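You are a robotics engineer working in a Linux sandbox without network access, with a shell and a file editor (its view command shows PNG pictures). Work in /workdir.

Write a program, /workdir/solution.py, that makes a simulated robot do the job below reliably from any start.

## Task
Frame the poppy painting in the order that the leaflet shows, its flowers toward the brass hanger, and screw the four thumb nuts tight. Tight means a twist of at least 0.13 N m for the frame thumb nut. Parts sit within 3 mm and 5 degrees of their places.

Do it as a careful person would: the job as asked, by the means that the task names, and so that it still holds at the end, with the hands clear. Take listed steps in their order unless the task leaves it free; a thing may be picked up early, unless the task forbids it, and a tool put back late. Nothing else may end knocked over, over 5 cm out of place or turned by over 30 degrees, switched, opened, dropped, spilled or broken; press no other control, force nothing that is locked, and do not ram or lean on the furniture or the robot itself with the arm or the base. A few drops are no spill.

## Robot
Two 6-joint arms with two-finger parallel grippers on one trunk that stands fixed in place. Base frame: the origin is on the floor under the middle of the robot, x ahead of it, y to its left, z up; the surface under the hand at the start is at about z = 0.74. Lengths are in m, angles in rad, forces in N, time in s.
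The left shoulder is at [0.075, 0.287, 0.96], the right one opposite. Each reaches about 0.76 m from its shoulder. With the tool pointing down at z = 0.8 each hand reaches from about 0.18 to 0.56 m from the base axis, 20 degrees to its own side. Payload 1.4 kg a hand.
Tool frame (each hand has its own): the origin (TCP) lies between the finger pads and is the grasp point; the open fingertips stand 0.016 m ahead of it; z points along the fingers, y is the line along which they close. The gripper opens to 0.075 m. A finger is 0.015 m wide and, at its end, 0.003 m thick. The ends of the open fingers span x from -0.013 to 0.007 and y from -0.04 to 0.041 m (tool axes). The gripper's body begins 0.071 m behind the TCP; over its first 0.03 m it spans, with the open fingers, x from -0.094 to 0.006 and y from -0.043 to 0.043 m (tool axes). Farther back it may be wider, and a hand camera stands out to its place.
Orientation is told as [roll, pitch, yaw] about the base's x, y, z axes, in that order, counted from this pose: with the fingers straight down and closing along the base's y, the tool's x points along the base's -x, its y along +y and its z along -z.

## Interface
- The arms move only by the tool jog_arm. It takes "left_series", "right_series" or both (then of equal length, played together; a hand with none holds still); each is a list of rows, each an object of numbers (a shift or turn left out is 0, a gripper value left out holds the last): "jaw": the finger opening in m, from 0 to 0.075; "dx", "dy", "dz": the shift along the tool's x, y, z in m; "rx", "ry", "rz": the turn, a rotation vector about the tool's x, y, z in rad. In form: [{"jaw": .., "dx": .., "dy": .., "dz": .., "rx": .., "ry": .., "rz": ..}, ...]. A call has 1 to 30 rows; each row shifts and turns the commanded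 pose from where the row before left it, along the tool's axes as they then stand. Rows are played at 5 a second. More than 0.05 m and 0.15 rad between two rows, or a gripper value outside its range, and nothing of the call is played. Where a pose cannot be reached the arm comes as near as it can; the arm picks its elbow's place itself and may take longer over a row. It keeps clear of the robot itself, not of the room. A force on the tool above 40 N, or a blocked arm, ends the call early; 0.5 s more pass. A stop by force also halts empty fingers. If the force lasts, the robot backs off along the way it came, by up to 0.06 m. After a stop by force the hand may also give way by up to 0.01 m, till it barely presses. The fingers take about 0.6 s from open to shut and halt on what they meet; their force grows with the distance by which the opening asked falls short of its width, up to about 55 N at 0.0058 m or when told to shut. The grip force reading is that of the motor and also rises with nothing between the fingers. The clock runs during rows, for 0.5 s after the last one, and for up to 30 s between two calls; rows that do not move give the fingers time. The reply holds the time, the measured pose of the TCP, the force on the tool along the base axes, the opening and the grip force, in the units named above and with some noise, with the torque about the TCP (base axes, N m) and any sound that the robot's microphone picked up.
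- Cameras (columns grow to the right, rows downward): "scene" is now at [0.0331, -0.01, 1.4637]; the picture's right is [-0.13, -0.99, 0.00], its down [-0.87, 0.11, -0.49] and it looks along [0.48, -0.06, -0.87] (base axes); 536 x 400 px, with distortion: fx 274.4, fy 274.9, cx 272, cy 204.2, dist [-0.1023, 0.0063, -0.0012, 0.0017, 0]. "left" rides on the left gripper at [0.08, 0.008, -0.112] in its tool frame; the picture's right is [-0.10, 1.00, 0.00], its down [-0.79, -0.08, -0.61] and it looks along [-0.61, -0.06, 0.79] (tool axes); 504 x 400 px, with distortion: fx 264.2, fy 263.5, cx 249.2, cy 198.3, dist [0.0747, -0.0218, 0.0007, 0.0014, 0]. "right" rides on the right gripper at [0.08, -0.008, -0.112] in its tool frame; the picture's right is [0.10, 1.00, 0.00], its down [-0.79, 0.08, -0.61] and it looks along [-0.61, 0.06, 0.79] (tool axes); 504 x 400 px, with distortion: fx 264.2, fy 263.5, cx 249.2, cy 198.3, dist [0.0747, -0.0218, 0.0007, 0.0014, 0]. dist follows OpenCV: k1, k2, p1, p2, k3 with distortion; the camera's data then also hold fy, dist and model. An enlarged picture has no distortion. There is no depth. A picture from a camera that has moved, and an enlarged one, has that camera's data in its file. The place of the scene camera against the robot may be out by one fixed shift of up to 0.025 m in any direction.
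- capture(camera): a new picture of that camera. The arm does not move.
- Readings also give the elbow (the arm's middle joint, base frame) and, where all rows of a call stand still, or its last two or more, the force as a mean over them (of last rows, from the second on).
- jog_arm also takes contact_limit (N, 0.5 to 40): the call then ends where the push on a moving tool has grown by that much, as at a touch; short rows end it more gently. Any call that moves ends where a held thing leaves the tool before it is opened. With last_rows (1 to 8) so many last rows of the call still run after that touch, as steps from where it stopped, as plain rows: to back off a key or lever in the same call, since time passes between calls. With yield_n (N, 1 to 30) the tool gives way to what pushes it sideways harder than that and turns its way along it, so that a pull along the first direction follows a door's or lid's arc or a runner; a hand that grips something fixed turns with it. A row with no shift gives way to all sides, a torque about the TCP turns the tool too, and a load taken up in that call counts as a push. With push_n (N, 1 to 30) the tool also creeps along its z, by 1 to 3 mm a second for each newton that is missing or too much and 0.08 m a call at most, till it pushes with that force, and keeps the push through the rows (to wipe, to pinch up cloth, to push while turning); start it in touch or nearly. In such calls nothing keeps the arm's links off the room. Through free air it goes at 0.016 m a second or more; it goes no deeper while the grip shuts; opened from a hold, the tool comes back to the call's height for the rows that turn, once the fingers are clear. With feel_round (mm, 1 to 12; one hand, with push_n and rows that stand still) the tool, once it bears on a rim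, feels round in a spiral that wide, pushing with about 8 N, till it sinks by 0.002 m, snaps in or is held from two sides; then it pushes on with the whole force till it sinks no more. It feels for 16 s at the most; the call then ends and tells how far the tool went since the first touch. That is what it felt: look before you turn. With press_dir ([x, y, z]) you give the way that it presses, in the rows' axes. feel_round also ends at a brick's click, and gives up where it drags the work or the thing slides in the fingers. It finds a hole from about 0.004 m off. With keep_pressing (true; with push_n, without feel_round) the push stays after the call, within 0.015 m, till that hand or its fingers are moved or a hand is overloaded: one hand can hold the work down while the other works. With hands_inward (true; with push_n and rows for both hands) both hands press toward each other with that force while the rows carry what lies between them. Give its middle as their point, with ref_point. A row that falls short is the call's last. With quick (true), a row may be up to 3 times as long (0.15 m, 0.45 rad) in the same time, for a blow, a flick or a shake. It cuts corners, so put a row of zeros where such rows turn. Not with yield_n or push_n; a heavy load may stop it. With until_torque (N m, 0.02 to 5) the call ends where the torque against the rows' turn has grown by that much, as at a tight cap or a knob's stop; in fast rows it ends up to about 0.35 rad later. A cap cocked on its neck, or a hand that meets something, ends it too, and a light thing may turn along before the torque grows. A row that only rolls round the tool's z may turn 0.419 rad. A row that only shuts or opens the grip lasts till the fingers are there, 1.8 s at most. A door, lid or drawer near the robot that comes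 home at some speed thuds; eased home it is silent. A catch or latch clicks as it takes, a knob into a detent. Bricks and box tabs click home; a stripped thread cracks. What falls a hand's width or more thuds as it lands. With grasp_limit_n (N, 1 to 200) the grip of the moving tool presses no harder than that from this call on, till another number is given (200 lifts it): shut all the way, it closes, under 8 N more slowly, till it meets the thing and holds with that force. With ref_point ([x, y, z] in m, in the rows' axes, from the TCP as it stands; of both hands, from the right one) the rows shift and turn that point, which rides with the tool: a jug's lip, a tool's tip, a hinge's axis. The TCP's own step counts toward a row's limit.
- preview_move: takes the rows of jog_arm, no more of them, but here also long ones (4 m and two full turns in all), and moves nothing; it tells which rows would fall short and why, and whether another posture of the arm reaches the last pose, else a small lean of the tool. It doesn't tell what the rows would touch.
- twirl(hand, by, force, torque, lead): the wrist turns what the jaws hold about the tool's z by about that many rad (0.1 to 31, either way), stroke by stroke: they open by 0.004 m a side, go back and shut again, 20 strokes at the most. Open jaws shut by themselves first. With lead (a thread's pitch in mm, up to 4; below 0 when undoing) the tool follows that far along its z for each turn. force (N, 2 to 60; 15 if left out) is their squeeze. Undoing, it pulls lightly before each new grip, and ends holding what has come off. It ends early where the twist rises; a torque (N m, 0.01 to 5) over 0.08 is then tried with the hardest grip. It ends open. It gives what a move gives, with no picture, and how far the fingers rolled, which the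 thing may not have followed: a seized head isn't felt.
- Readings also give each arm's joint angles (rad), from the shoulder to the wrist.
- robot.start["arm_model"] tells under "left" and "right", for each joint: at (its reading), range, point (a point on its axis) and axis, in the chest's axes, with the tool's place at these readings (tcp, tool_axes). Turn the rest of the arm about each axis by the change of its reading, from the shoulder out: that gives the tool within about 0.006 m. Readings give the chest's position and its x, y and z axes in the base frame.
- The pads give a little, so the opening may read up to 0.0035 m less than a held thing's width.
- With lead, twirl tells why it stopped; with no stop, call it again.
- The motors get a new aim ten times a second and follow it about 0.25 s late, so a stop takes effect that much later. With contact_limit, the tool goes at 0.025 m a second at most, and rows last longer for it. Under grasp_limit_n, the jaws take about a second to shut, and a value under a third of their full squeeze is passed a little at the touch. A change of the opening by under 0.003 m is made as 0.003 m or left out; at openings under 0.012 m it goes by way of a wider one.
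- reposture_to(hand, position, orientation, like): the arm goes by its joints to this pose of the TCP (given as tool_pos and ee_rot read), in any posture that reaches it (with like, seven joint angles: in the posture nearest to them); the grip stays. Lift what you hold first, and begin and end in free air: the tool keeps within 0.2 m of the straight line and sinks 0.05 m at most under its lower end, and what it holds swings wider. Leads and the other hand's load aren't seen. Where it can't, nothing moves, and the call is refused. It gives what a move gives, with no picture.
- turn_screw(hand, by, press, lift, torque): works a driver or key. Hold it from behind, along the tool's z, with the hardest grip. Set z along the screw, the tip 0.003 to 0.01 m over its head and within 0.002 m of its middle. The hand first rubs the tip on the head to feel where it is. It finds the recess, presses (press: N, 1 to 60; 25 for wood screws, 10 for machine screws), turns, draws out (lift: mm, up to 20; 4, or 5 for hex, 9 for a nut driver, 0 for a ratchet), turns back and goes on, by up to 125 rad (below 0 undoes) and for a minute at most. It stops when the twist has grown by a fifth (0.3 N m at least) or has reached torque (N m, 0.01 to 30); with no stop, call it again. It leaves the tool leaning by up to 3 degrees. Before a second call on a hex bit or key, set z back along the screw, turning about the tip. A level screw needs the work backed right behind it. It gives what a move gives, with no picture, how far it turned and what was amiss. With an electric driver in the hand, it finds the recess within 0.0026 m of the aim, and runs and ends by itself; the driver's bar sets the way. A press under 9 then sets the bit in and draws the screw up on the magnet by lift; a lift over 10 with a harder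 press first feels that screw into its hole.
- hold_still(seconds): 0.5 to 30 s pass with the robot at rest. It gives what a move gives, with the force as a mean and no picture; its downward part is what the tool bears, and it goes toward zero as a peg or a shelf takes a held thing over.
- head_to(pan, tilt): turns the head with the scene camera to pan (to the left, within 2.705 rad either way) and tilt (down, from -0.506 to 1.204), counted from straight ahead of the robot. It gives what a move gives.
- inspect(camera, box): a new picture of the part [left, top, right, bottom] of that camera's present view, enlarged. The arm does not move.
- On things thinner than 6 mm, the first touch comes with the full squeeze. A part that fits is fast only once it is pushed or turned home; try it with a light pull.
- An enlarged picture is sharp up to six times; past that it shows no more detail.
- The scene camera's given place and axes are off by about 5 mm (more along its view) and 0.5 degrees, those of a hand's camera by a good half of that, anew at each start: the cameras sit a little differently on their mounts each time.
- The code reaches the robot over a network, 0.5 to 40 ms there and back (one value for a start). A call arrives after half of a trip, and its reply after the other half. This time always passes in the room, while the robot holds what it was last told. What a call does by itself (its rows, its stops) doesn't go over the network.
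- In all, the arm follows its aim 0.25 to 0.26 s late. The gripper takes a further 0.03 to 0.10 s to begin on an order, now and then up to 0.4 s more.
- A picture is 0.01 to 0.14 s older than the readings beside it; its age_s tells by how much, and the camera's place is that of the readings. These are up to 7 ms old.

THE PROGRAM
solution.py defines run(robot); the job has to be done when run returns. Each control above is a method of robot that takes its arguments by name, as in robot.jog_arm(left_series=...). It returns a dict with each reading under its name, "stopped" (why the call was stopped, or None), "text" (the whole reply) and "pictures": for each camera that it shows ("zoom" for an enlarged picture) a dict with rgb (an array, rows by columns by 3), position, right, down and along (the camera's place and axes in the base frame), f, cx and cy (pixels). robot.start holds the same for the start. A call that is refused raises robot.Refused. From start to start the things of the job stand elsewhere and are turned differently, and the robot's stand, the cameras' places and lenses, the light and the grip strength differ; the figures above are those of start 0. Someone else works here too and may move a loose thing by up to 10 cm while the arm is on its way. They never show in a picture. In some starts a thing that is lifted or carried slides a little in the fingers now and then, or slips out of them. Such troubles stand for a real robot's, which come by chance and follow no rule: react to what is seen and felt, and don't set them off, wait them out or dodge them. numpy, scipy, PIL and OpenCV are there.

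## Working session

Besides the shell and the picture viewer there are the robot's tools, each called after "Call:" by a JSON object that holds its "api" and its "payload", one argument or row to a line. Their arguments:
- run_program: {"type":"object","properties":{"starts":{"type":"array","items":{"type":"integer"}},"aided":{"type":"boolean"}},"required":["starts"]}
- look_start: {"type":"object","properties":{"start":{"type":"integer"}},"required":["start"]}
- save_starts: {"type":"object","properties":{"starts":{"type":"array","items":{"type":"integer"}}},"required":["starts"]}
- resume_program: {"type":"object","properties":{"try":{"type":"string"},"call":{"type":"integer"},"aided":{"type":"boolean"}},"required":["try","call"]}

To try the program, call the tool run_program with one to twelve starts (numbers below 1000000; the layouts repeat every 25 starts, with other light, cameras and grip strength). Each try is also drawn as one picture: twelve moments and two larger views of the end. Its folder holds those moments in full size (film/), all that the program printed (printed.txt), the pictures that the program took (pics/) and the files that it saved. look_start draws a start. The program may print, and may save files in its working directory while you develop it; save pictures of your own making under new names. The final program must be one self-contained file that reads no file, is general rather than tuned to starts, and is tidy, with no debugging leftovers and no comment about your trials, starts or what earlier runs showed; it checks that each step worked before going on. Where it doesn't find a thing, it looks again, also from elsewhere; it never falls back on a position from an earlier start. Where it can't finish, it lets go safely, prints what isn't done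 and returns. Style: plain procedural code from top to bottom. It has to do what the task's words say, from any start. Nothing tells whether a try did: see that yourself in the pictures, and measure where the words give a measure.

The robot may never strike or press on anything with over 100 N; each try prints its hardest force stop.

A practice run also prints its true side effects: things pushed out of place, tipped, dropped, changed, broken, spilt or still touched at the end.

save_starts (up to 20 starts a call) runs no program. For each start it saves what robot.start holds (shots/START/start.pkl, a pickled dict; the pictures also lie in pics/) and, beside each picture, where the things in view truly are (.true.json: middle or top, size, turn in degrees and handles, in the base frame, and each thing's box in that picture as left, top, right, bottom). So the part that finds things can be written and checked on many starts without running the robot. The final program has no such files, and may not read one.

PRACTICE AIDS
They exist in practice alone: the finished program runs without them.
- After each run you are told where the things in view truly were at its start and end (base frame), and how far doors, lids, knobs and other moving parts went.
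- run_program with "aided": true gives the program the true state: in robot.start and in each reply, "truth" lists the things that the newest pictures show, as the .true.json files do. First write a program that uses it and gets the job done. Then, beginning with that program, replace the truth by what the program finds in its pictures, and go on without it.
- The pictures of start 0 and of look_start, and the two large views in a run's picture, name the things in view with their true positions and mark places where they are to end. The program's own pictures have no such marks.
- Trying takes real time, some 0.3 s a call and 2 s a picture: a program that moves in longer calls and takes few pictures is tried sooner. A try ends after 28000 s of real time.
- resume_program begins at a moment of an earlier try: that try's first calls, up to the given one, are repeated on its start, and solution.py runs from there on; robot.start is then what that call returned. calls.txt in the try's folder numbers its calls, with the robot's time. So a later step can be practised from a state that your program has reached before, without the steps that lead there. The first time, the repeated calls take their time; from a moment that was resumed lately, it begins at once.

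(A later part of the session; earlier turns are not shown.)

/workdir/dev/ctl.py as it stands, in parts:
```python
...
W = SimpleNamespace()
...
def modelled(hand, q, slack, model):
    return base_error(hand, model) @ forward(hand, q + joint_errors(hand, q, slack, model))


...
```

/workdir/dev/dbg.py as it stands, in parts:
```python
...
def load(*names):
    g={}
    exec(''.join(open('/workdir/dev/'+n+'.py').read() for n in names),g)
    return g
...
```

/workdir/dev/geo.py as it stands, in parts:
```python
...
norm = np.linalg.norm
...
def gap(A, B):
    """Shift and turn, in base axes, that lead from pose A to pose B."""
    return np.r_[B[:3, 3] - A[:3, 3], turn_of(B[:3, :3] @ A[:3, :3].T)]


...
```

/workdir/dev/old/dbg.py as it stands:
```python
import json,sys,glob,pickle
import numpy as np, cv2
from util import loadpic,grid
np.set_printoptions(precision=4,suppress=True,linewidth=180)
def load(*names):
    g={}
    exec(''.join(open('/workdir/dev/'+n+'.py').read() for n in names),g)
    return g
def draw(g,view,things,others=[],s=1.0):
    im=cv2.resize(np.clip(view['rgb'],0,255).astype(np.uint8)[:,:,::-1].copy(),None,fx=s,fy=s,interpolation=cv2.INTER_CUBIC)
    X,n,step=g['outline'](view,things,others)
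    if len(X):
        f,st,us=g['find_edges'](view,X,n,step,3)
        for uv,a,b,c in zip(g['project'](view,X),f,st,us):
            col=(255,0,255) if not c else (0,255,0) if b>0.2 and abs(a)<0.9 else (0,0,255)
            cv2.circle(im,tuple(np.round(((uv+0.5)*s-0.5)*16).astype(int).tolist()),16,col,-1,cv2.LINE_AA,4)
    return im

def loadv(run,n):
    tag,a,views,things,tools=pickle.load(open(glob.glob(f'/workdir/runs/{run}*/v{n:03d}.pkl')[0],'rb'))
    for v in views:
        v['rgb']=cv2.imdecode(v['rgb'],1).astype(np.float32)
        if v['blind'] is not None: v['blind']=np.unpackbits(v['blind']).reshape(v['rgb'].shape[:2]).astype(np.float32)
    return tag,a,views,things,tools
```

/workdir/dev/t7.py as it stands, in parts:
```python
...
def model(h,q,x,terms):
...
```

```bash
cd /workdir/runs; awk '/MARK nut2_on/{f=1} f' 048_start133/trail.txt | grep -v "locate\|refit\|spot " | cut -c1-220 | sed -n 1,64p
```

```text
[643 1054s 1635r] MARK nut2_on call 643 
[643 1054s 1635r] SCREW 0 0.26 2.486582562811358 -1.1786088663767345 
[643 1054s 1635r] travel right [457.2    7.46 865.58] lift=0.0 room=0.002 margin=0.2183
[645 1056s 1637r] nut seen [ 7.27  1.3  -3.15] clarity=0.9667 score=0.9181 pic=343
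[647 1059s 1639r] nut seen [-1.3  -2.13  0.63] clarity=0.8972 score=1.0595 pic=344
[649 1060s 1641r] nut seen [-0.71 -0.25  0.36] clarity=0.9222 score=1.0429 pic=345
[650 1061s 1641r] straddle [-1.9   1.31  0.62  4.15  3.82  0.49] 
[652 1062s 1643r] nut seen [-8.88  3.12  4.62] clarity=0.9278 score=0.8532 pic=346
[654 1065s 1645r] nut seen [-1.3   1.21  0.48] clarity=0.9361 score=0.9933 pic=347
[656 1066s 1647r] nut seen [-9.88  6.29 -9.64] clarity=0.675 score=0.0549 pic=348
[656 1066s 1647r] shifts [-8.88  3.12  4.62  0.    0.    0.   -1.3   1.21  0.48  0.    0.    0.  ] 
[657 1070s 1653r] jaw 0.0201 0.022 6.2 
[658 1074s 1662r] stopped right why=stopped in row 13 (right hand): the held thing left the tool; the commanded pose is now the measured one
[660 1075s 1663r] TRUE nut [0.461, 0.009, 0.786] yaw 124.0 tilt 0 [0.78, 0.793] back [516. -83.] 83.0 
[662 1077s 1666r] nut seen [-7.7   4.7  -4.46] clarity=0.75 score=0.0596 pic=349
[663 1081s 1675r] stopped right why=stopped in row 4 (right hand): the held thing left the tool; the commanded pose is now the measured one
[663 1081s 1675r] jaw 0.0 0.022 5.2 
[663 1081s 1675r] SETBACK the fingers did not close on the part 
[663 1081s 1675r] MARK setback0 call 663 
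[665 1084s 1677r] stopped right why=['right hand out of reach, approached as far as the arm can: row 5 (row 5: joint 4 at its end (1 is at the shoulder); short by 0.005 m and 0.0 rad)']
[666 1084s 1678r] stopped right why=['right hand out of reach, approached as far as the arm can: row 2 (row 2: joint 4 at its end (1 is at the shoulder); short by 0.011 m and 0.0 rad)']
[667 1085s 1679r] travel right [ 190. -470. 1000.] lift=0.0 room=0.002 margin=0.2774
[678 1095s 1695r] nut at [460.63   8.17 778.  ] [ 1.43 -0.56  0.  ] [0. 0. 1.] [0.91 0.78 0.52] score=0.9129 pic=356
[679 1095s 1697r] nut at [ 706. -308.  740.] [ 0.66 -1.15  0.  ] [0. 0. 1.] [0.92 0.74 0.67] score=0.9199 pic=357
[679 1095s 1697r] SURVEY []  pic=358
[679 1095s 1698r] SCREW 0 0.26 2.4882788348940705 -1.1769125942940217 
[679 1095s 1698r] travel right [456.49   7.99 865.11] lift=0.0 room=0.002 margin=0.2221
[681 1107s 1702r] nut seen [ 7.95  0.75 -3.57] clarity=0.975 score=0.8981 pic=359
[683 1109s 1704r] nut seen [-1.75 -1.59  0.87] clarity=0.9028 score=1.0536 pic=360
[685 1110s 1706r] nut seen [ 0.23 -0.19  1.38] clarity=0.9222 score=1.0471 pic=361
[686 1111s 1706r] straddle [-0.52 -1.36 -0.5  -9.07 -0.01 -2.46] 
[688 1113s 1708r] nut seen [-9.98  3.38  4.09] clarity=0.9417 score=0.823 pic=362
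[690 1115s 1710r] nut seen [-1.97  1.64 -0.21] clarity=0.9333 score=0.9846 pic=363
[692 1117s 1712r] nut seen [-5.04  2.08 -3.06] clarity=0.7194 score=0.0425 pic=364
[692 1117s 1712r] shifts [-9.98  3.38  4.09  0.    0.    0.   -1.97  1.64 -0.21 -5.04  2.08 -3.06] 
[693 1121s 1719r] jaw 0.0156 0.022 6.9 
[693 1121s 1719r] SETBACK the fingers did not close on the part 
[693 1121s 1719r] MARK setback1 call 693 
[695 1124s 1726r] stopped right why=['right hand out of reach, approached as far as the arm can: row 6 (row 6: joint 4 at its end (1 is at the shoulder); short by 0.005 m and 0.0 rad)']
[696 1125s 1727r] stopped right why=['right hand out of reach, approached as far as the arm can: row 2 (row 2: joint 4 at its end (1 is at the shoulder); short by 0.012 m and 0.0 rad)']
[697 1125s 1728r] travel right [ 190. -470. 1000.] lift=0.0 room=0.002 margin=0.2774
[708 1135s 1741r] nut at [460.44   8.13 778.  ] [ 1.43 -0.56  0.  ] [0. 0. 1.] [0.91 0.78 0.52] score=0.9124 pic=371
[709 1135s 1743r] nut at [ 706. -308.  740.] [ 0.66 -1.15  0.  ] [0. 0. 1.] [0.92 0.74 0.67] score=0.9212 pic=372
[709 1135s 1743r] SURVEY []  pic=373
[709 1135s 1743r] SCREW 0 0.26 2.4884451781036927 -1.1767462510843996 
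[709 1135s 1743r] travel right [456.29   7.94 865.11] lift=0.0 room=0.002 margin=0.2238
[711 1147s 1748r] nut seen [ 6.98  1.18 -3.26] clarity=0.9778 score=0.9135 pic=374
[713 1149s 1750r] nut seen [-1.63 -0.72  0.97] clarity=0.9056 score=1.0507 pic=375
[715 1150s 1751r] nut seen [ 0.45 -1.88  0.35] clarity=0.8972 score=1.0334 pic=376
[716 1151s 1752r] straddle [ 0.49  3.16  3.99  5.96 -4.   -3.53] 
[718 1152s 1753r] nut seen [-7.23  3.19  4.1 ] clarity=0.9472 score=0.8749 pic=377
[720 1155s 1756r] nut seen [-1.86  2.03  0.04] clarity=0.9528 score=0.9767 pic=378
[722 1157s 1757r] nut seen [-5.68  2.52 -4.52] clarity=0.7611 score=0.0464 pic=379
[722 1157s 1757r] shifts [-7.23  3.19  4.1   0.    0.    0.   -1.86  2.03  0.04 -5.68  2.52 -4.52] 
[723 1160s 1766r] jaw 0.0165 0.022 4.7 
[723 1160s 1766r] SETBACK the fingers did not close on the part 
[723 1160s 1766r] MARK setback2 call 723 
[725 1163s 1769r] stopped right why=['right hand out of reach, approached as far as the arm can: row 5 (row 5: joint 4 at its end (1 is at the shoulder); short by 0.006 m and 0.0 rad)']
[726 1164s 1769r] stopped right why=['right hand out of reach, approached as far as the arm can: row 2 (row 2: joint 4 at its end (1 is at the shoulder); short by 0.012 m and 0.0 rad)']
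[727 1164s 1770r] travel right [ 190. -470. 1000.] lift=0.0 room=0.002 margin=0.2774
[738 1174s 1783r] nut at [460.12   7.94 778.  ] [ 1.43 -0.56  0.  ] [0. 0. 1.] [0.91 0.78 0.51] score=0.9062 pic=386
[739 1174s 1785r] nut at [ 706. -308.  740.] [ 0.66 -1.15  0.  ] [0. 0. 1.] [0.92 0.73 0.66] score=0.915 pic=387
[739 1174s 1785r] SURVEY []  pic=388
[739 1174s 1785r] SCREW 0 0.26 2.4885281589784363 -1.1766632702096562 
```

```bash
cd /workdir/runs; awk '/MARK nut1_tight/{f=1} f' 048_start135/trail.txt | grep -v "locate\|refit\|spot " | cut -c1-200 | sed -n 1,48p
```

```text
[605 957s 1562r] MARK nut1_tight call 605 
[605 957s 1562r] travel right [ 190. -470. 1000.] lift=0.0 room=0.002 margin=0.3351
[615 963s 1577r] nut at [ 552. -396.  740.] [ 1.01 -0.79  0.  ] [0. 0. 1.] [0.96 0.79 0.74] score=0.9632 pic=310
[616 963s 1578r] nut at [ 654. -186.  740.] [-0.03 -0.3   0.  ] [0. 0. 1.] [0.97 0.78 0.76] score=0.9705 pic=311
[616 963s 1578r] SURVEY []  pic=312
[616 963s 1578r] NUT nut 3 [ 553.01 -396.79  740.  ] [0. 0. 1.] 1.0 0.26 0.26 
[616 963s 1578r] travel right [ 548.93 -395.99  825.58] lift=0.0 room=0.002 margin=0.3676
[618 972s 1581r] nut seen [ 5.18  0.71 -3.17] clarity=0.9722 score=0.8749 pic=313
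[620 974s 1583r] nut seen [-1.88 -0.11  2.5 ] clarity=0.9389 score=1.0564 pic=314
[622 975s 1585r] nut seen [-0.79  0.57 -0.48] clarity=0.9444 score=1.0539 pic=315
[623 976s 1588r] straddle [-4.31  1.25 -9.84  2.39 23.18  3.52] 
[624 980s 1592r] jaw 0.0 0.022 0.2 
[624 980s 1592r] SETBACK the fingers did not close on the part 
[624 980s 1592r] MARK setback1 call 624 
[627 984s 1596r] travel right [ 190. -470. 1000.] lift=0.0 room=0.002 margin=0.3351
[637 990s 1608r] nut at [ 552. -396.  740.] [ 1.09 -0.49  0.  ] [0. 0. 1.] [0.96 0.79 0.75] score=0.9589 pic=322
[638 990s 1610r] nut at [ 654. -186.  740.] [-0.03 -0.3   0.  ] [0. 0. 1.] [0.97 0.78 0.76] score=0.971 pic=323
[638 990s 1610r] SURVEY []  pic=324
[638 990s 1610r] NUT nut 3 [ 553.09 -396.49  740.  ] [0. 0. 1.] 1.0 0.26 0.26 
[638 990s 1610r] travel right [ 549.01 -395.69  825.58] lift=0.0 room=0.002 margin=0.3675
[640 999s 1614r] nut seen [ 4.79  1.52 -1.97] clarity=0.9806 score=0.9055 pic=325
[642 1002s 1616r] nut seen [-2.51 -0.38  0.73] clarity=0.95 score=1.0724 pic=326
[644 1002s 1618r] nut seen [ 0.5   0.49 -0.15] clarity=0.95 score=1.0314 pic=327
[645 1004s 1621r] straddle [-2.25  0.24 -9.67  2.27  5.89 -3.81] 
[646 1007s 1625r] jaw 0.0059 0.022 34.6 
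[646 1007s 1625r] SETBACK the fingers did not close on the part 
[646 1007s 1625r] MARK setback2 call 646 
[649 1012s 1632r] travel right [ 190. -470. 1000.] lift=0.0 room=0.002 margin=0.3351
[659 1018s 1645r] nut at [ 654. -186.  740.] [-0.03 -0.3   0.  ] [0. 0. 1.] [0.97 0.78 0.76] score=0.9698 pic=334
[660 1018s 1647r] nut at [ 548. -382.  740.] [0.31 1.2  0.  ] [0. 0. 1.] [0.73 0.56 0.64] score=0.7327 pic=335
[660 1018s 1647r] SURVEY []  pic=336
[660 1018s 1647r] NUT nut 2 [ 548.31 -380.8   740.  ] [0. 0. 1.] 1.0 0.26 0.26 
[660 1018s 1647r] travel right [ 544.21 -380.12  825.58] lift=0.0 room=0.002 margin=0.4026
[662 1028s 1651r] nut seen [ 4.21  1.06 -4.21] clarity=0.9556 score=0.8609 pic=337
[664 1030s 1653r] nut seen [-0.7  -1.1   1.41] clarity=0.9528 score=0.9976 pic=338
[666 1031s 1654r] nut seen [-0.46 -0.03 -0.36] clarity=0.9556 score=0.9868 pic=339
[667 1032s 1656r] straddle [ -2.98   0.1  -11.16  -7.09  10.95  -0.88] 
[668 1036s 1659r] jaw 0.0007 0.022 1.0 
[668 1036s 1659r] SETBACK the fingers did not close on the part 
[668 1036s 1659r] MARK setback3 call 668 
[671 1041s 1662r] travel right [ 190. -470. 1000.] lift=0.0 room=0.002 margin=0.3351
[681 1046s 1675r] nut at [ 654. -186.  740.] [-0.03 -0.3   0.  ] [0. 0. 1.] [0.97 0.78 0.76] score=0.9718 pic=346
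[682 1046s 1677r] nut at [ 548. -384.  740.] [0.39 1.5  0.  ] [0. 0. 1.] [0.77 0.59 0.69] score=0.7709 pic=347
[682 1046s 1677r] SURVEY []  pic=348
[682 1046s 1677r] NUT nut 2 [ 548.39 -382.5   740.  ] [0. 0. 1.] 1.0 0.26 0.26 
[682 1046s 1677r] travel right [ 544.29 -381.81  825.58] lift=0.0 room=0.002 margin=0.401
[684 1056s 1681r] nut seen [ 2.77  1.69 -1.68] clarity=0.9556 score=0.9334 pic=349
[686 1058s 1682r] nut seen [-0.15 -0.89  0.41] clarity=0.9472 score=1.0273 pic=350
```

```bash
cd /workdir/dev; cat show.py; python3 show.py 048_start135 3 0.9 312 313 314 315 326 335; cp /tmp/a.png /tmp/b.png;  python3 show.py 048_start133 3 0.9 345 346 347 348 349 358
```

```text
import sys,cv2,numpy as np
# show.py run cols scale n n n ...
run=sys.argv[1]; cols=int(sys.argv[2]); s=float(sys.argv[3])
import glob
d=sorted(glob.glob(f'/workdir/runs/{run}*'))[0]
ims=[]
for n in sys.argv[4:]:
    for k in (range(int(n.split('-')[0]),int(n.split('-')[-1])+1)):
        im=cv2.imread(f'{d}/v{k:03d}.jpg')
        if im is None: continue
        im=cv2.resize(im,None,fx=s,fy=s,interpolation=cv2.INTER_AREA); cv2.putText(im,str(k),(4,16),0,0.55,(255,255,255),2); ims.append(im)
W=max(i.shape[1] for i in ims); H=max(i.shape[0] for i in ims)
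ims=[cv2.copyMakeBorder(i,0,H-i.shape[0],0,W-i.shape[1],0) for i in ims]
while len(ims)%cols: ims.append(ims[0]*0)
cv2.imwrite('/tmp/a.png',np.vstack([np.hstack(ims[i:i+cols]) for i in range(0,len(ims),cols)]))
```

View /tmp/b.png

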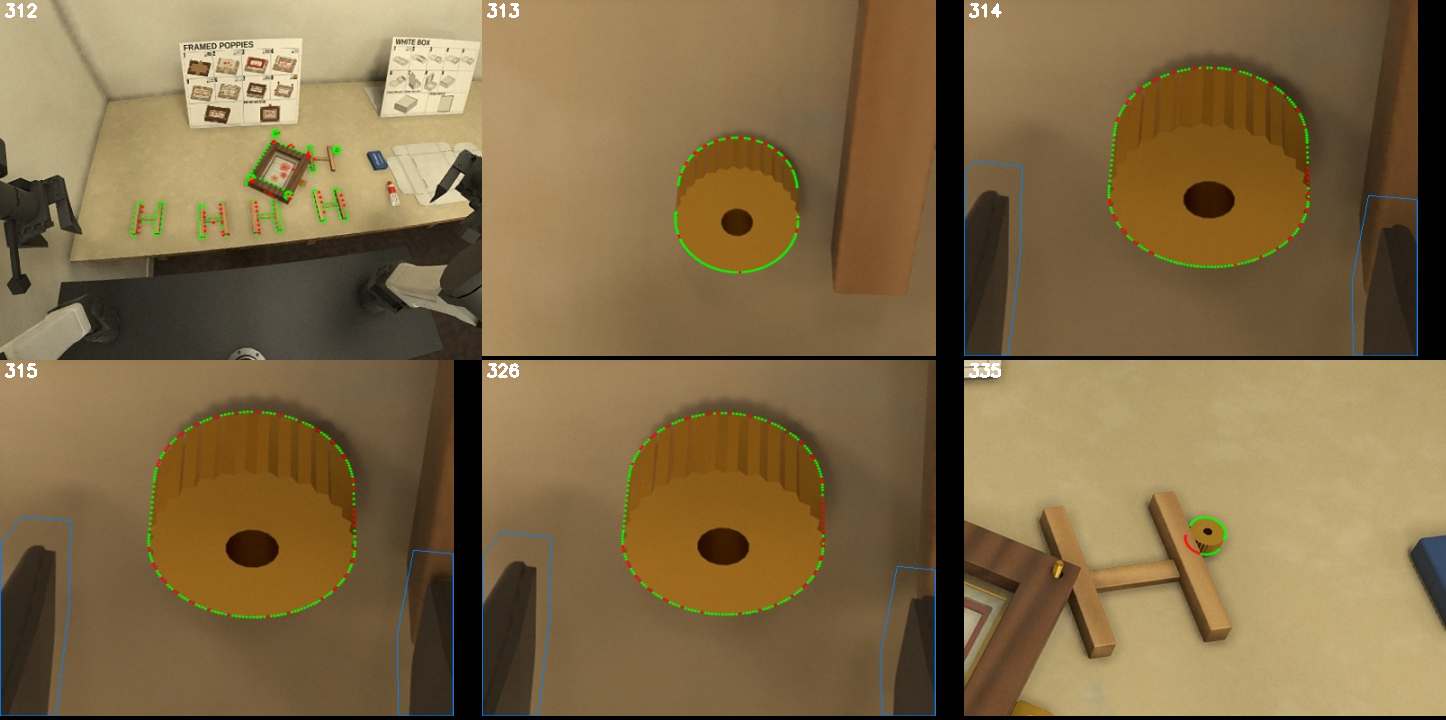

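View /tmp/a.png

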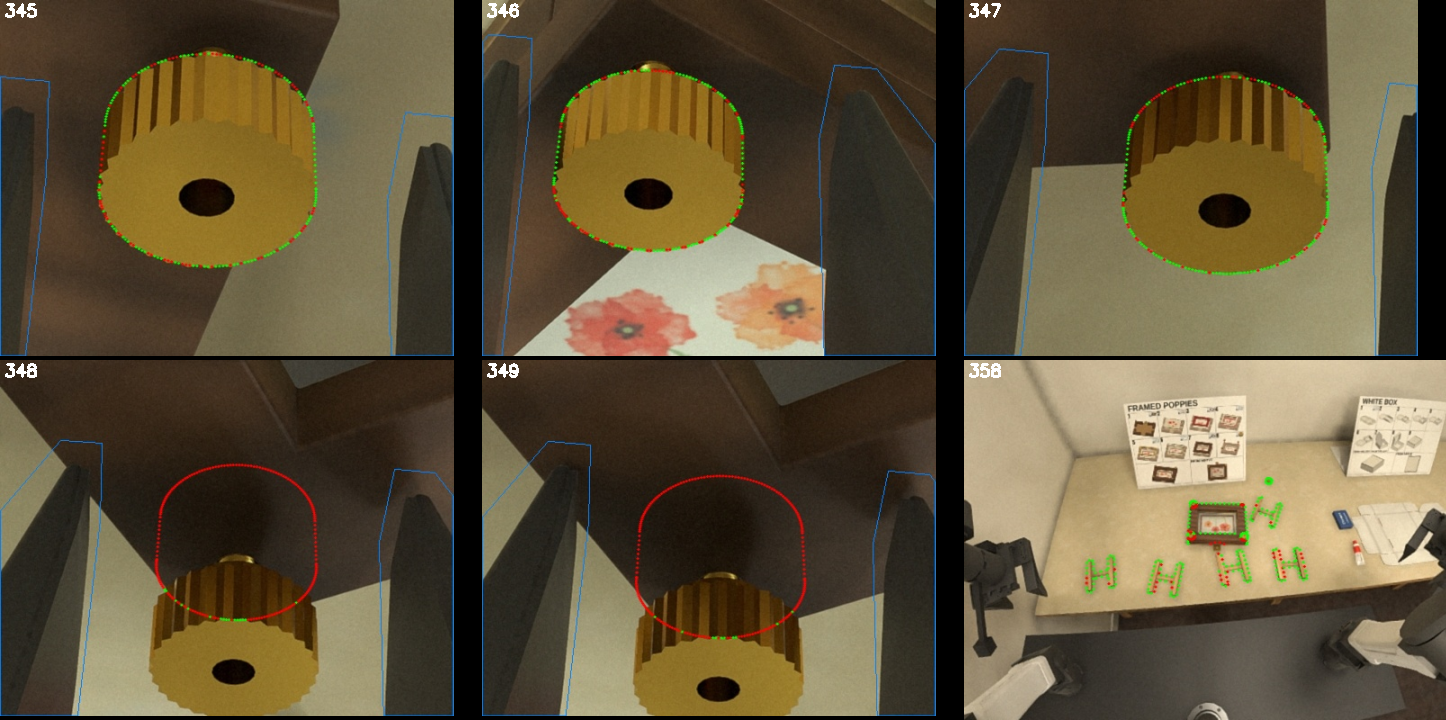

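```bash
cd /workdir/runs; for s in 048_start133 048_start136; do grep "MODEL right\|tips right\|shifts\|SCREW" $s/trail.txt | cut -c1-220 | head -12; done; cat 04[58]*/trail.txt | grep shifts | python3 -c "
import sys,re,numpy as np
a=np.array([[float(x) for x in re.search(r'\[([^\]]*)\] *$',l)[1].split()] for l in sys.stdin]).reshape(-1,4,3)
n=np.linalg.norm(a,axis=2); print(len(n),np.percentile(n,[50,90,97,100],axis=0).round(1), (n[:,[0,2,3]]==0).sum())"; awk '/MARK nut0_on/{f=1} f' 048_start135/trail.txt | grep "TURN\|TRUE\|SETB\|SLIDE\|MARK" | cut -c1-150 | sed -n 10,62p
```

```text
[39 66s 119r] tips right [-5.38 -1.38  0.92] 0.39677225802371896 
[39 66s 129r] MODEL right 4 [-0.32 -1.29 -0.1  -3.38  0.68  0.28] [  1.73   2.34   3.27  11.9  -14.42   3.77  -1.83  -1.91  -6.71   3.42] 
[318 585s 845r] SCREW 3 0.26 2.3084811709176063 -1.4439767208702026 
[331 597s 855r] shifts [ 0.19 -1.95 -1.5   0.    0.    0.    0.95  0.21 -0.66 -1.31  0.07 -1.84] 
[501 858s 1316r] SCREW 1 0.26 2.1841792221259744 -1.5682786696618343 
[514 871s 1328r] shifts [-2.25 -0.02  0.3   0.    0.    0.   -0.93  1.92  0.47 -3.86  2.69 -0.72] 
[643 1054s 1635r] SCREW 0 0.26 2.486582562811358 -1.1786088663767345 
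[656 1066s 1647r] shifts [-8.88  3.12  4.62  0.    0.    0.   -1.3   1.21  0.48  0.    0.    0.  ] 
[679 1095s 1698r] SCREW 0 0.26 2.4882788348940705 -1.1769125942940217 
[692 1117s 1712r] shifts [-9.98  3.38  4.09  0.    0.    0.   -1.97  1.64 -0.21 -5.04  2.08 -3.06] 
[709 1135s 1743r] SCREW 0 0.26 2.4884451781036927 -1.1767462510843996 
[722 1157s 1757r] shifts [-7.23  3.19  4.1   0.    0.    0.   -1.86  2.03  0.04 -5.68  2.52 -4.52] 
[39 66s 121r] tips right [-1.67 -2.46 -0.99] 0.3021691426803643 
[39 66s 136r] MODEL right 4 [-0.47 -0.73  0.39  4.05 -1.84 -1.8 ] [ 1.97  2.82  7.23 13.25 27.38  5.23 -2.78 -3.47 -9.59  3.54] 
[338 627s 883r] SCREW 3 0.26 2.368320725910113 -1.3841371658776955 
[351 640s 893r] shifts [-1.66 -4.09 -0.69  0.    0.    0.   -1.48  0.82  0.09 -5.16 -0.04 -0.63] 
[599 977s 1454r] SCREW 0 0.26 1.567867656767703 -1.0501262212237914 
[716 1163s 1755r] SCREW 1 0.26 2.2452596700008054 -1.5071982217870032 
[729 1176s 1767r] shifts [-3.27 -1.36  0.62  0.    0.    0.   -2.24  3.46  0.03 -5.95  1.9  -0.23] 
[861 1362s 2087r] SCREW 0 0.26 2.525731076716688 -1.2267268150711206 
[874 1375s 2110r] shifts [0. 0. 0. 0. 0. 0. 0. 0. 0. 0. 0. 0.] 
[890 1393s 2132r] SCREW 0 0.26 1.9063319437958872 -0.6243954715958906 
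[903 1414s 2155r] shifts [ 0.    0.    0.    0.    0.    0.   -1.64 -0.95  2.09  1.17  1.72  2.06] 
[984 1529s 2488r] SCREW 0 0.26 2.535462775074148 -1.2169951167136608 
101 [[ 2.8  0.   2.3  3.8]
 [ 4.1  0.   3.6  6. ]
 [ 8.9  0.   4.1  6.9]
 [11.3  0.   4.5  7.7]] 15
[374 674s 1043r] TRUE nut [0.45, -0.073, 0.782] yaw 38.0 tilt 0 [0.776, 0.789] back [539. -14.] -109.0 
[378 680s 1053r] TURN 3 5.55 2.168141972738016 twist=0.03 rise=[-0.05] jaw=0.0196 F=[-1.6, -0.4, -0.7]
[379 681s 1056r] TURN 3 5.60 1.8681419727380157 twist=0.12 rise=[0.07] jaw=0.0192 F=[2.3, 0.8, -0.8]
[380 682s 1061r] TURN 3 5.64 1.5681419727380157 twist=0.09 rise=[0.01] jaw=0.0192 F=[8.3, 3.2, -0.9]
[381 684s 1064r] TURN 3 5.69 1.2681419727380157 twist=0.1 rise=[0.02] jaw=0.0192 F=[6.1, 2.4, 0.2]
[382 685s 1068r] TURN 3 5.74 0.9681419727380156 twist=0.05 rise=[-0.04] jaw=0.0192 F=[4.5, 0.3, -0.3]
[383 686s 1072r] TURN 3 5.79 0.6681419727380156 twist=0.1 rise=[0.02] jaw=0.0192 F=[4.0, 1.0, -0.4]
[384 688s 1075r] TURN 3 5.83 0.3681419727380156 twist=0.12 rise=[0.03] jaw=0.0192 F=[-1.6, -2.0, 0.4]
[385 689s 1078r] TURN 3 5.88 0.06814197273801559 twist=0.11 rise=[0.01] jaw=0.0192 F=[-5.7, -3.6, 0.9]
[386 690s 1080r] TURN 3 5.93 -0.2318580272619844 twist=0.11 rise=[0.01] jaw=0.0192 F=[-8.7, -4.8, 1.7]
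[387 691s 1083r] TURN 3 5.96 -0.3918580272619844 twist=0.08 rise=[-0.02] jaw=0.0192 F=[-8.0, -5.8, 4.0]
[388 692s 1085r] TURN 3 5.98 -0.5518580272619844 twist=0.11 rise=[0.01] jaw=0.0192 F=[-4.6, -2.7, 3.0]
[389 692s 1088r] TURN 3 6.01 -0.7118580272619844 twist=0.14 rise=[0.04] jaw=0.0192 F=[-4.6, -4.0, 2.5]
[390 694s 1091r] TURN 3 6.03 -0.8718580272619845 twist=0.22 rise=[0.12] jaw=0.0192 F=[-6.5, -5.1, 1.6]
[393 696s 1096r] TURN 3 6.06 -1.0318580272619844 twist=0.24 rise=[0.23 0.16 0.13] jaw=0.0192 F=[-1.6, -1.9, 3.6]
[394 697s 1099r] TURN 3 6.08 -1.1918580272619843 twist=0.25 rise=[0.14] jaw=0.0192 F=[-6.8, -3.5, 3.0]
[397 699s 1105r] TURN 3 6.11 -1.3518580272619842 twist=0.25 rise=[0.21 0.13 0.14] jaw=0.0192 F=[-3.1, -2.0, 3.2]
[399 700s 1109r] TRUE nut [0.448, -0.074, 0.782] yaw 173.0 tilt 0 [0.775, 0.788] back [548. -33.] -120.0 
[403 706s 1119r] TURN 3 6.13 2.3081419727380155 twist=0.18 rise=[0.07] jaw=0.0204 F=[5.1, 1.9, 3.0]
[404 707s 1122r] TURN 3 6.16 2.1481419727380153 twist=0.25 rise=[0.14] jaw=0.0204 F=[4.1, 2.3, 2.8]
[405 708s 1124r] TURN 3 6.18 1.9881419727380154 twist=0.2 rise=[0.09] jaw=0.0204 F=[4.0, 2.8, 1.4]
[406 709s 1127r] TURN 3 6.21 1.8281419727380155 twist=0.26 rise=[0.15] jaw=0.0204 F=[9.2, 3.4, 1.1]
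[407 710s 1129r] TURN 3 6.24 1.6681419727380156 twist=0.24 rise=[0.12] jaw=0.0204 F=[5.0, 2.8, 0.4]
[410 712s 1136r] TURN 3 6.26 1.5081419727380156 twist=0.3 rise=[0.21 0.19 0.18] jaw=0.0204 F=[2.0, 0.4, -0.5]
[411 713s 1139r] TURN 3 6.29 1.3481419727380157 twist=0.24 rise=[0.12] jaw=0.0204 F=[5.6, 1.5, 0.8]
[414 715s 1146r] TURN 3 6.31 1.1881419727380158 twist=0.27 rise=[0.2  0.18 0.15] jaw=0.02 F=[5.1, 2.3, 0.3]
[417 718s 1152r] TURN 3 6.34 1.0281419727380159 twist=0.3 rise=[0.21 0.19 0.18] jaw=0.02 F=[5.0, 2.0, -0.1]
[417 718s 1152r] SETBACK the frame turns along with a nut 
[417 718s 1152r] MARK setback0 call 417 
[448 753s 1198r] TURN 3 6.36 2.3032172471937056 twist=0.24 rise=[0.16] jaw=0.0207 F=[1.4, -1.0, 0.9]
[449 754s 1200r] TURN 3 6.39 2.1432172471937054 twist=0.07 rise=[-0.05] jaw=0.02 F=[1.2, -0.4, 3.8]
[452 756s 1206r] TURN 3 6.41 1.9832172471937055 twist=0.23 rise=[0.21 0.17 0.15] jaw=0.0192 F=[4.6, 2.2, 2.3]
[455 759s 1213r] TURN 3 6.44 1.8232172471937056 twist=0.31 rise=[0.22 0.2  0.19] jaw=0.0192 F=[5.4, 2.0, 1.4]
[458 761s 1219r] TURN 3 6.46 1.6632172471937057 twist=0.27 rise=[0.23 0.17 0.15] jaw=0.0192 F=[5.1, 2.1, 1.5]
[461 764s 1227r] TURN 3 6.49 1.5032172471937058 twist=0.34 rise=[0.29 0.19 0.22] jaw=0.0192 F=[5.0, 0.5, 1.4]
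[463 765s 1229r] TRUE nut [0.464, -0.066, 0.782] yaw 67.0 tilt 0 [0.775, 0.788] back [ 492. -170.] 142.0 
[464 766s 1230r] MARK nut0_tight call 464 
[485 792s 1261r] MARK nut1_held call 485 
[500 811s 1289r] TRUE nut [0.385, -0.168, 0.787] yaw 136.0 tilt 0 [0.78, 0.793] back [ 492. -170.] 142.0 
[502 814s 1292r] MARK nut1_on call 502 
[519 834s 1319r] TRUE nut [0.385, -0.169, 0.786] yaw -60.0 tilt 0 [0.78, 0.793] back [ 491. -169.] 143.0 
[525 844s 1336r] TRUE nut [0.384, -0.17, 0.786] yaw 85.0 tilt 0 [0.779, 0.792] back [ 491. -169.] 143.0 
[531 855s 1353r] TRUE nut [0.383, -0.171, 0.785] yaw -128.0 tilt 0 [0.779, 0.792] back [ 490. -169.] 143.0 
[537 865s 1370r] TRUE nut [0.383, -0.171, 0.785] yaw 31.0 tilt 0 [0.778, 0.791] back [ 490. -170.] 143.0 
[543 875s 1386r] TRUE nut [0.383, -0.172, 0.784] yaw 176.0 tilt 0 [0.778, 0.791] back [ 490. -170.] 144.0 
[549 886s 1402r] TRUE nut [0.382, -0.173, 0.784] yaw -37.0 tilt 0 [0.777, 0.79] back [ 489. -170.] 144.0 
[555 896s 1422r] TRUE nut [0.382, -0.173, 0.783] yaw 120.0 tilt 0 [0.777, 0.79] back [ 489. -170.] 144.0 
[561 906s 1441r] TRUE nut [0.381, -0.174, 0.783] yaw -96.0 tilt 0 [0.776, 0.789] back [ 488. -171.] 144.0 
[567 916s 1460r] TRUE nut [0.381, -0.175, 0.782] yaw 51.0 tilt 0 [0.776, 0.789] back [ 488. -171.] 145.0 
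[571 922s 1470r] TURN 0 5.42 2.0160145563633995 twist=0.05 rise=[-0.03] jaw=0.0204 F=[6.6, 1.5, -0.3]
[572 924s 1473r] TURN 0 5.47 1.7160145563633995 twist=0.11 rise=[0.04] jaw=0.0204 F=[1.5, 0.6, -1.4]
[573 925s 1477r] TURN 0 5.52 1.4160145563633995 twist=0.08 rise=[0.] jaw=0.0204 F=[2.9, -0.7, -0.1]
[574 926s 1481r] TURN 0 5.57 1.1160145563633994 twist=0.09 rise=[0.01] jaw=0.0196 F=[2.4, -0.6, -1.2]
```

```bash
cd /workdir/dev; sed -n '/^def find_nut/,$p' vis.py; grep -n "SURVEY" ../runs/048_start135/trail.txt | cut -c1-80 | head -12
```

```text
def find_nut(view, top, reach):
    """The middle of a nut's top, from its hole and, for the distance, the width of its rim; and how clearly it shows."""
    eye = view['T'][:3, 3]
    hole, contrast = find_disc(view, pose(top), HOLE_R, reach)
    a = np.linspace(0, 2 * np.pi, 360, endpoint=False)
    spokes = np.column_stack([np.cos(a), np.sin(a), 0 * a]) @ rz(np.arctan2(*(hole - eye)[1::-1])).T
    r = np.arange(0.008, 0.014, 0.00005)
    image = np.log(sample(view['rgb'], project(view, hole + r[:, None, None] * spokes)) + 25)
    edge, r = norm(image[4:] - image[:-4], axis=2), r[2:-2]
    edge /= edge.max(0) + 0.08
    waves = np.column_stack([a * 0 + 1, np.cos(a), np.sin(a), 1 + np.cos(2 * a), np.sin(2 * a)])
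    rim = np.full(len(a), r[np.convolve((edge ** 2).mean(1), np.hanning(25), 'same').argmax()])
    for width in (0.0012, 0.0008, 0.0008):
        near = edge ** 4 * (np.abs(r[:, None] - rim) < width) + 1e-9
        weight = np.minimum(near.max(0) ** 0.25, 0.6)
        fit = np.linalg.lstsq(waves * weight[:, None], r @ near / near.sum(0) * weight, rcond=None)[0]
        rim = waves @ fit
    middle = hole + fit[1] * spokes[0] + fit[2] * spokes[90]
    return eye + (middle - eye) * NUT_R / fit[0], (contrast > 0.3) * (weight > 0.45).mean()
28:[14 7s 88r] SURVEY []  pic=12
84:[62 106s 257r] SURVEY []  pic=36
389:[276 518s 836r] SURVEY []  pic=217
504:[433 728s 1178r] SURVEY []  pic=259
539:[476 773s 1249r] SURVEY []  pic=275
645:[616 963s 1578r] SURVEY []  pic=312
668:[638 990s 1610r] SURVEY []  pic=324
691:[660 1018s 1647r] SURVEY []  pic=336
714:[682 1046s 1677r] SURVEY []  pic=348
737:[704 1073s 1706r] SURVEY []  pic=360
```

```bash
cd /workdir/dev; cat > t54.py <<'E'
from dbg import *
import pickle,os
g=load('geo','kin','vis','ctl','plan','act','find','shove','lay','nut')
g['trail']=lambda *a,**k:None
globals().update(g)
d=glob.glob('/workdir/runs/%s*'%sys.argv[1])[0]
last=None
for f in sorted(glob.glob(d+'/mark_*.pkl'),key=lambda f:pickle.load(open(f,'rb'))[1]):
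    w,c=pickle.load(open(f,'rb')); vars(W).update(w); a=W.arms['right']
    if last is None or not np.allclose(last,a.model): print(os.path.basename(f),c,len(a.notes),np.degrees(a.model[:6]).round(2),(a.model[6:]*1000).round(1))
    last=a.model
for q,sl,T,w in a.notes: print(np.degrees(q).round(),(gap(modelled('right',q,sl,a.model),T)*1000).round(1),np.linalg.norm(w@gap(modelled('right',q,sl,a.model),T)).round(1))
E
python3 t54.py 048_start133;  awk '/MARK nut1_tight/{f=1} /MARK nut2_on/{f=0} f' ../runs/048_start133/trail.txt | grep -v "spot \|refit" | cut -c1-180 | tail -32
```

```text
mark_placed.pkl 39 4 [-0.32 -1.29 -0.1  -3.38  0.68  0.28] [  1.7   2.3   3.3  11.9 -14.4   3.8  -1.8  -1.9  -6.7   3.4]
mark_painting_over.pkl 60 6 [-0.3  -1.71  1.44 -4.85  0.6   0.34] [  2.    3.2   1.2   7.7 -11.4   4.8   4.1  -3.7  -6.5   3.6]
mark_painting.pkl 74 8 [-0.39 -1.77  1.36 -4.98  0.42  0.38] [  2.7   4.1  -1.6  11.3 -11.3   4.6   4.8  -5.9 -11.4   2.6]
mark_red_over.pkl 90 9 [-0.3  -1.25  0.79 -4.82  0.46  0.46] [  2.3   4.5  -2.2  11.4 -12.6   3.7   4.7  -5.4 -13.    2.3]
mark_red.pkl 152 10 [-0.25 -1.04  0.57 -4.78  0.46  0.49] [  2.2   4.9  -2.8  14.9 -12.9   3.4   4.7  -5.1 -13.8   1.9]
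mark_cream_over.pkl 166 11 [-0.24 -0.84  0.47 -4.56  0.44  0.47] [  2.1   4.3  -1.5  16.6 -13.2   3.1   3.5  -3.6 -16.2   1.9]
mark_cream.pkl 178 13 [-0.33 -0.86  1.04 -4.94  0.4   0.44] [  2.1   3.7   0.2  18.9 -12.2   3.3   4.8  -4.1 -16.6   1.5]
mark_gilt_over.pkl 194 14 [-0.3  -0.59  1.19 -4.87  0.38  0.5 ] [  1.8   2.7  -0.3  20.2 -12.3   2.8   4.8  -4.6 -17.7   1.1]
mark_gilt.pkl 206 16 [-0.31 -0.54  1.73 -5.22  0.41  0.44] [  1.6   1.9   1.9  21.2 -11.3   2.9   5.9  -4.2 -17.7   0.8]
mark_pane_over.pkl 227 18 [-0.22 -0.53  1.39 -5.04  0.5   0.48] [  1.4   2.8  -3.   14.7 -11.2   2.4   5.5  -4.  -15.    0.9]
mark_pane.pkl 241 20 [-0.16 -0.48  1.78 -5.39  0.55  0.47] [  1.3   2.4  -1.5  15.4 -10.4   2.4   6.8  -3.6 -14.4   0.8]
mark_nut1_held.pkl 486 22 [-0.19 -0.4   1.62 -5.41  0.55  0.46] [  1.3   2.8  -1.1  18.  -10.8   2.4   7.   -3.4 -14.9   1. ]
mark_nut1_on.pkl 501 23 [-0.2  -0.43  1.63 -5.41  0.55  0.46] [  1.3   2.9  -1.4  18.4 -10.8   2.5   7.   -3.4 -15.    1. ]
[ 16.  18. 100.  50.  93.  16.] [-2.   0.4  0.8  2.  -0.  -1.4] 3.2
[ 29.  17. 104.  28.  78. -20.] [-0.9 -0.1  0.5 -1.4  0.1 -3.9] 1.8
[ 27.  11. 109.  54.  94.  89.] [-2.1  2.9  0.8  1.4 -2.1  2.4] 5.2
[ 20.  18. 104.  24. 104. -12.] [-1.7  1.1  0.1  2.2  0.6  2.5] 3.3
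[-23.  60.  74.  40.  33.  11.] [-0.3  3.2  1.  -4.1 -0.6 -2. ] 4.7
[ 3. 51. 92. -0. 23. 39.] [-0.6 -0.3 -0.1  3.3 -0.6 -0.6] 1.8
[ 32.  62.  43.  65. 101.  46.] [-2.9 -2.2 -0.3 -1.9  1.6 -2.8] 5.5
[ 23.  65.  38.  74.  73. -67.] [  1.   -6.9  -3.1  -1.8   4.3 -11.6] 12.1
[ 58.  42.  84.  37.  83. -17.] [-2.2  1.5 -0.5 -3.9 -1.  -0.4] 3.9
[ 39.  44.  85.  31. 115.  45.] [-2.   3.8 -0.5 -0.   0.3  2.3] 6.2
[  3.  28. 108.  49. 109.  95.] [ 0.7  0.  -1.   8.4 -0.8 -0.1] 3.4
[ 19.  59.  51.  63.  62. -69.] [ 2.4 -2.5  0.   0.5  4.4  2.4] 4.9
[ 32.  65.  39.  68. 101.  46.] [ 3.7 -3.7 -1.3 -1.8 -2.  -6.7] 8.4
[ 32.  18. 123.  33.  71. -62.] [ 0.6  0.  -0.2 -2.5  4.6 -4.1] 3.0
[ 19.  59.  50.  64.  62. -69.] [ 4.9 -2.6  0.1 -1.4 -1.8 10.4] 9.0
[ 39.  58.  52.  62. 116.  66.] [ 1.7 -0.9  1.5  2.5 -3.5 13.6] 6.7
[44. 70. 61.  3. 43. 58.] [-1.2  1.5  0.5  2.9 -3.8 -0.6] 3.1
[ 4. 53. 88.  2. 23. 38.] [ 5.9  1.  -0.2  2.8  0.9 16.8] 9.5
[ 39.  58.  51.  63. 115.  66.] [ 0.8  1.9  1.4  3.  -3.8 13.2] 6.8
[ 19.  60.  49.  65.  62. -69.] [ 4.7  0.1 -0.6 -2.1  2.8 12. ] 8.3
[ 17.  65.  46.  48.  50. -55.] [ 0.6 -5.1 -1.6 -1.9  2.6 -8.7] 8.0
[ 20.  55.  61.  39.  80. -16.] [-3.7 -0.4  2.1 -1.9 -1.5 -2.3] 5.2
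[23. 38. 87. 43. 90.  3.] [-1.5  0.3 -0.1  0.   1.3 -0.9] 2.1
[600 998s 1566r] MARK nut1_tight call 600 
[600 998s 1566r] travel right [ 190. -470. 1000.] lift=0.0 room=0.002 margin=0.2774
[610 1005s 1580r] nut at [ 706. -308.  740.] [ 0.66 -1.15  0.  ] [0. 0. 1.] [0.92 0.73 0.67] score=0.919 pic=327
[611 1005s 1582r] nut at [ 450. -460.  740.] [ 0.57 -0.68  0.  ] [0. 0. 1.] [0.95 0.78 0.75] score=0.9455 pic=328
[611 1005s 1582r] SURVEY []  pic=329
[611 1005s 1582r] NUT nut 2 [ 450.57 -460.68  740.  ] [0. 0. 1.] 1.0 0.26 0.26 
[611 1005s 1582r] travel right [ 446.73 -459.1   825.58] lift=0.0 room=0.002 margin=0.6297
[613 1013s 1584r] nut seen [ 3.38  0.95 -0.67] clarity=0.9611 score=0.9399 pic=330
[615 1015s 1586r] nut seen [-1.34  0.2   1.3 ] clarity=0.9444 score=1.0556 pic=331
[617 1016s 1587r] nut seen [0.21 0.1  0.11] clarity=0.9389 score=1.015 pic=332
[618 1017s 1588r] straddle [-0.81 -1.63  0.17 -6.59  1.27 -6.7 ] 
[619 1020s 1590r] jaw 0.0195 0.022 25.7 
[620 1022s 1592r] MARK nut2_held call 620 
[620 1022s 1592r] travel right [457.55 -24.91 830.39] lift=0.0 room=0.002 margin=0.4066
[622 1027s 1598r] locate right share=0.8611 count=67 off=[-3.58 -1.47  2.05  8.82 -1.28  6.19] pic=333
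[622 1027s 1598r] locate right share=0.875 count=69 off=[-3.06 -0.06  1.64  1.29 -0.67 -0.44] pic=334
[622 1027s 1598r] locate right share=0.875 count=68 off=[-0.12 -0.23  0.28  1.34  0.67  0.17] pic=336
[623 1027s 1599r] nut seen [ 4.58  4.22 -5.  ] clarity=0.9389 score=0.9024 pic=337
[623 1027s 1600r] nut in hand [0.58 0.51 0.  ] 
[627 1032s 1605r] down 0.2070916831224956 
[628 1033s 1608r] down -0.046302219711913395 
[628 1033s 1608r] touch 1.1854985504091629 6.344097435610818 
[631 1037s 1613r] pin [ 1.4 -0.5  0. ] score=0.89 pic=338
[633 1040s 1617r] pin [-0.5  0.   0. ] score=0.8812 pic=339
[635 1043s 1621r] pin [0.4 0.  0. ] score=0.8748 pic=340
[637 1046s 1624r] pin [0.3 0.  0. ] score=0.8753 pic=341
[639 1049s 1628r] pin [-0.2 -0.2  0. ] score=0.8777 pic=342
[639 1049s 1628r] over stud [ 0.33  1.24 -0.1   0.55 -0.82  1.23] 
[640 1052s 1632r] ON STUD 0.0004 -6.144395774706317 [ 0.7   0.59 -6.85] 
[641 1052s 1633r] TRUE nut [0.461, 0.009, 0.787] yaw -75.0 tilt 0 [0.78, 0.793] back [516. -83.] 84.0 
```

```bash
cd /workdir/runs; for s in 048_start133 048_start136; do grep -A9 "SCREW" $s/trail.txt | grep "SCREW\|travel\|nut seen\|straddle\|outline" | cut -c1-130 | head -$([ $s = 048_start133 ] && echo 18 || echo 70) | tail -$([ $s = 048_start133 ] && echo 18 || echo 48); done
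```

```text
[318 585s 845r] SCREW 3 0.26 2.3084811709176063 -1.4439767208702026 
[318 585s 845r] travel right [ 441.03 -100.72  865.58] lift=0.0 room=0.002 margin=0.5497
[320 587s 847r] nut seen [1.61 0.27 1.48] clarity=0.9028 score=0.9958 pic=243
[322 589s 849r] nut seen [-1.09 -0.19 -0.75] clarity=0.9028 score=0.982 pic=244
[324 591s 850r] nut seen [-0.15 -0.2  -0.19] clarity=0.8917 score=0.9748 pic=245
[325 592s 850r] straddle [ 0.11  0.21  0.79  3.12  1.33 -3.07] 
[327 593s 851r] nut seen [ 0.19 -1.95 -1.5 ] clarity=0.9833 score=0.9767 pic=246
[329 596s 853r] nut seen [ 0.95  0.21 -0.66] clarity=0.8972 score=1.0046 pic=247
[331 597s 855r] nut seen [-1.31  0.07 -1.84] clarity=0.9417 score=0.962 pic=248
[501 858s 1316r] SCREW 1 0.26 2.1841792221259744 -1.5682786696618343 
[501 858s 1316r] travel right [ 442.14 -157.08  865.58] lift=0.0 room=0.002 margin=0.6145
[503 861s 1318r] nut seen [ 3.6  -1.14 -2.12] clarity=0.9361 score=0.9779 pic=305
[505 863s 1320r] nut seen [-0.93 -1.35  1.29] clarity=0.9139 score=1.0526 pic=306
[507 864s 1322r] nut seen [-0.54  0.36  0.34] clarity=0.9083 score=1.042 pic=307
[508 865s 1322r] straddle [ 0.41  2.58  1.48  8.08 -2.7   7.44] 
[510 867s 1324r] nut seen [-2.25 -0.02  0.3 ] clarity=0.9722 score=1.0214 pic=308
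[512 869s 1326r] nut seen [-0.93  1.92  0.47] clarity=0.9139 score=1.0167 pic=309
[514 871s 1328r] nut seen [-3.86  2.69 -0.72] clarity=0.9139 score=0.9072 pic=310
[861 1362s 2087r] SCREW 0 0.26 2.525731076716688 -1.2267268150711206 
[861 1362s 2087r] travel right [487.59  -0.99 865.58] lift=0.0 room=0.002 margin=0.2423
[863 1364s 2088r] nut seen [ 0.16  1.74 -3.38] clarity=0.9944 score=1.0219 pic=444
[865 1367s 2090r] nut seen [-1.8  -0.33 -0.07] clarity=0.9611 score=1.0399 pic=445
[867 1368s 2091r] nut seen [-0.55 -0.33  0.18] clarity=0.9528 score=1.0426 pic=446
[868 1369s 2094r] straddle [  5.08   4.45   7.19  17.57 -14.64   1.98] 
[870 1371s 2097r] nut seen [-7.04 29.61 23.21] clarity=0.6889 score=0.8792 pic=447
[872 1373s 2105r] nut seen [  9.25   9.64 -11.27] clarity=0.0 score=0.0 pic=448
[874 1375s 2110r] nut seen [-25.89  21.43 -35.21] clarity=0.0 score=0.0 pic=449
[890 1393s 2132r] SCREW 0 0.26 1.9063319437958872 -0.6243954715958906 
[890 1393s 2132r] travel right [506.36   5.48 865.58] lift=0.0 room=0.002 margin=0.0812
[892 1405s 2136r] nut seen [ 8.2  -0.93 -1.32] clarity=0.9917 score=0.9187 pic=459
[894 1408s 2138r] nut seen [-1.76  2.3  -0.55] clarity=0.9778 score=1.037 pic=460
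[896 1409s 2140r] nut seen [-1.18  0.61 -0.29] clarity=0.9556 score=1.0148 pic=461
[897 1410s 2143r] straddle [  6.67   5.38   8.73  15.24 -23.96   1.21] 
[899 1411s 2146r] nut seen [-17.56  14.88  15.97] clarity=0.6306 score=0.8954 pic=462
[901 1413s 2152r] nut seen [-1.64 -0.95  2.09] clarity=0.9306 score=1.0077 pic=463
[903 1414s 2155r] nut seen [1.17 1.72 2.06] clarity=0.9306 score=0.9641 pic=464
[984 1529s 2488r] SCREW 0 0.26 2.535462775074148 -1.2169951167136608 
[984 1529s 2488r] travel right [487.01   4.82 862.03] lift=0.0 room=0.002 margin=0.2252
[986 1542s 2492r] nut seen [ 2.27 -1.3  -3.05] clarity=0.9972 score=0.9853 pic=485
[988 1544s 2494r] nut seen [-3.5   3.01 -0.13] clarity=0.975 score=1.0279 pic=486
[990 1545s 2497r] nut seen [-0.3   0.23 -0.  ] clarity=0.9694 score=1.046 pic=487
[991 1546s 2501r] straddle [  5.78   5.57   5.26  15.81 -24.     0.12] 
[993 1548s 2507r] nut seen [-7.09  8.91  3.23] clarity=0.6194 score=0.914 pic=488
[995 1550s 2517r] nut seen [ 27.79  52.85 -48.82] clarity=0.0 score=0.0 pic=489
[997 1552s 2522r] nut seen [ 0.25 -2.93 -6.3 ] clarity=0.0 score=0.0123 pic=490
[1013 1570s 2540r] SCREW 0 0.38 1.8264788491865143 -0.6169821036055468 
[1013 1570s 2540r] travel right [509.93  13.73 862.08] lift=0.0 room=0.002 margin=0.2769
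[1015 1582s 2544r] nut seen [ 0.18  0.11 -2.63] clarity=0.9944 score=1.0058 pic=500
[1017 1585s 2546r] nut seen [-2.47  2.94 -0.44] clarity=0.9861 score=1.0259 pic=501
[1019 1586s 2549r] nut seen [ 0.2  -0.03 -0.35] clarity=0.9722 score=0.9867 pic=502
[1020 1587s 2552r] straddle [  6.96   5.06   5.19  17.17 -24.28  -0.77] 
[1022 1588s 2557r] nut seen [-1.36 -6.45  0.03] clarity=0.425 score=0.855 pic=503
[1024 1590s 2564r] nut seen [ 10.65  30.38 -26.56] clarity=0.0 score=0.2419 pic=504
[1026 1591s 2568r] nut seen [ 8.37 -2.23  4.23] clarity=0.0 score=0.0 pic=505
[1041 1608s 2587r] SCREW 0 0.5 1.6398161476022588 -0.45457895479093646 
[1041 1608s 2587r] travel right [530.47  19.82 861.88] lift=0.0 room=0.002 margin=0.36
[1043 1620s 2591r] nut seen [-1.28  1.14 -2.38] clarity=0.9778 score=1.0284 pic=515
[1045 1623s 2593r] nut seen [-0.76  1.77 -0.61] clarity=0.9944 score=1.0018 pic=516
[1047 1624s 2593r] nut seen [-0.19  0.17  0.33] clarity=0.9639 score=0.9502 pic=517
[1048 1624s 2595r] straddle [ 0.93  1.1   3.53  2.61 -0.7  -1.11] 
[1050 1626s 2597r] nut seen [ 79.79 -17.9  -34.17] clarity=0.4611 score=0.7711 pic=518
[1052 1628s 2600r] nut seen [-1.08  0.86  0.21] clarity=0.9861 score=0.9804 pic=519
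[1054 1629s 2602r] nut seen [  4.99 -39.52  17.23] clarity=0.4278 score=0.8699 pic=520
[1202 1806s 2871r] SCREW 2 0.26 2.152052671914729 -1.6004052198730796 
[1202 1806s 2871r] travel right [ 508.07 -191.71  865.58] lift=0.0 room=0.002 margin=0.56
[1204 1808s 2872r] nut seen [-0.09 -1.   -1.88] clarity=0.9361 score=0.9942 pic=557
```

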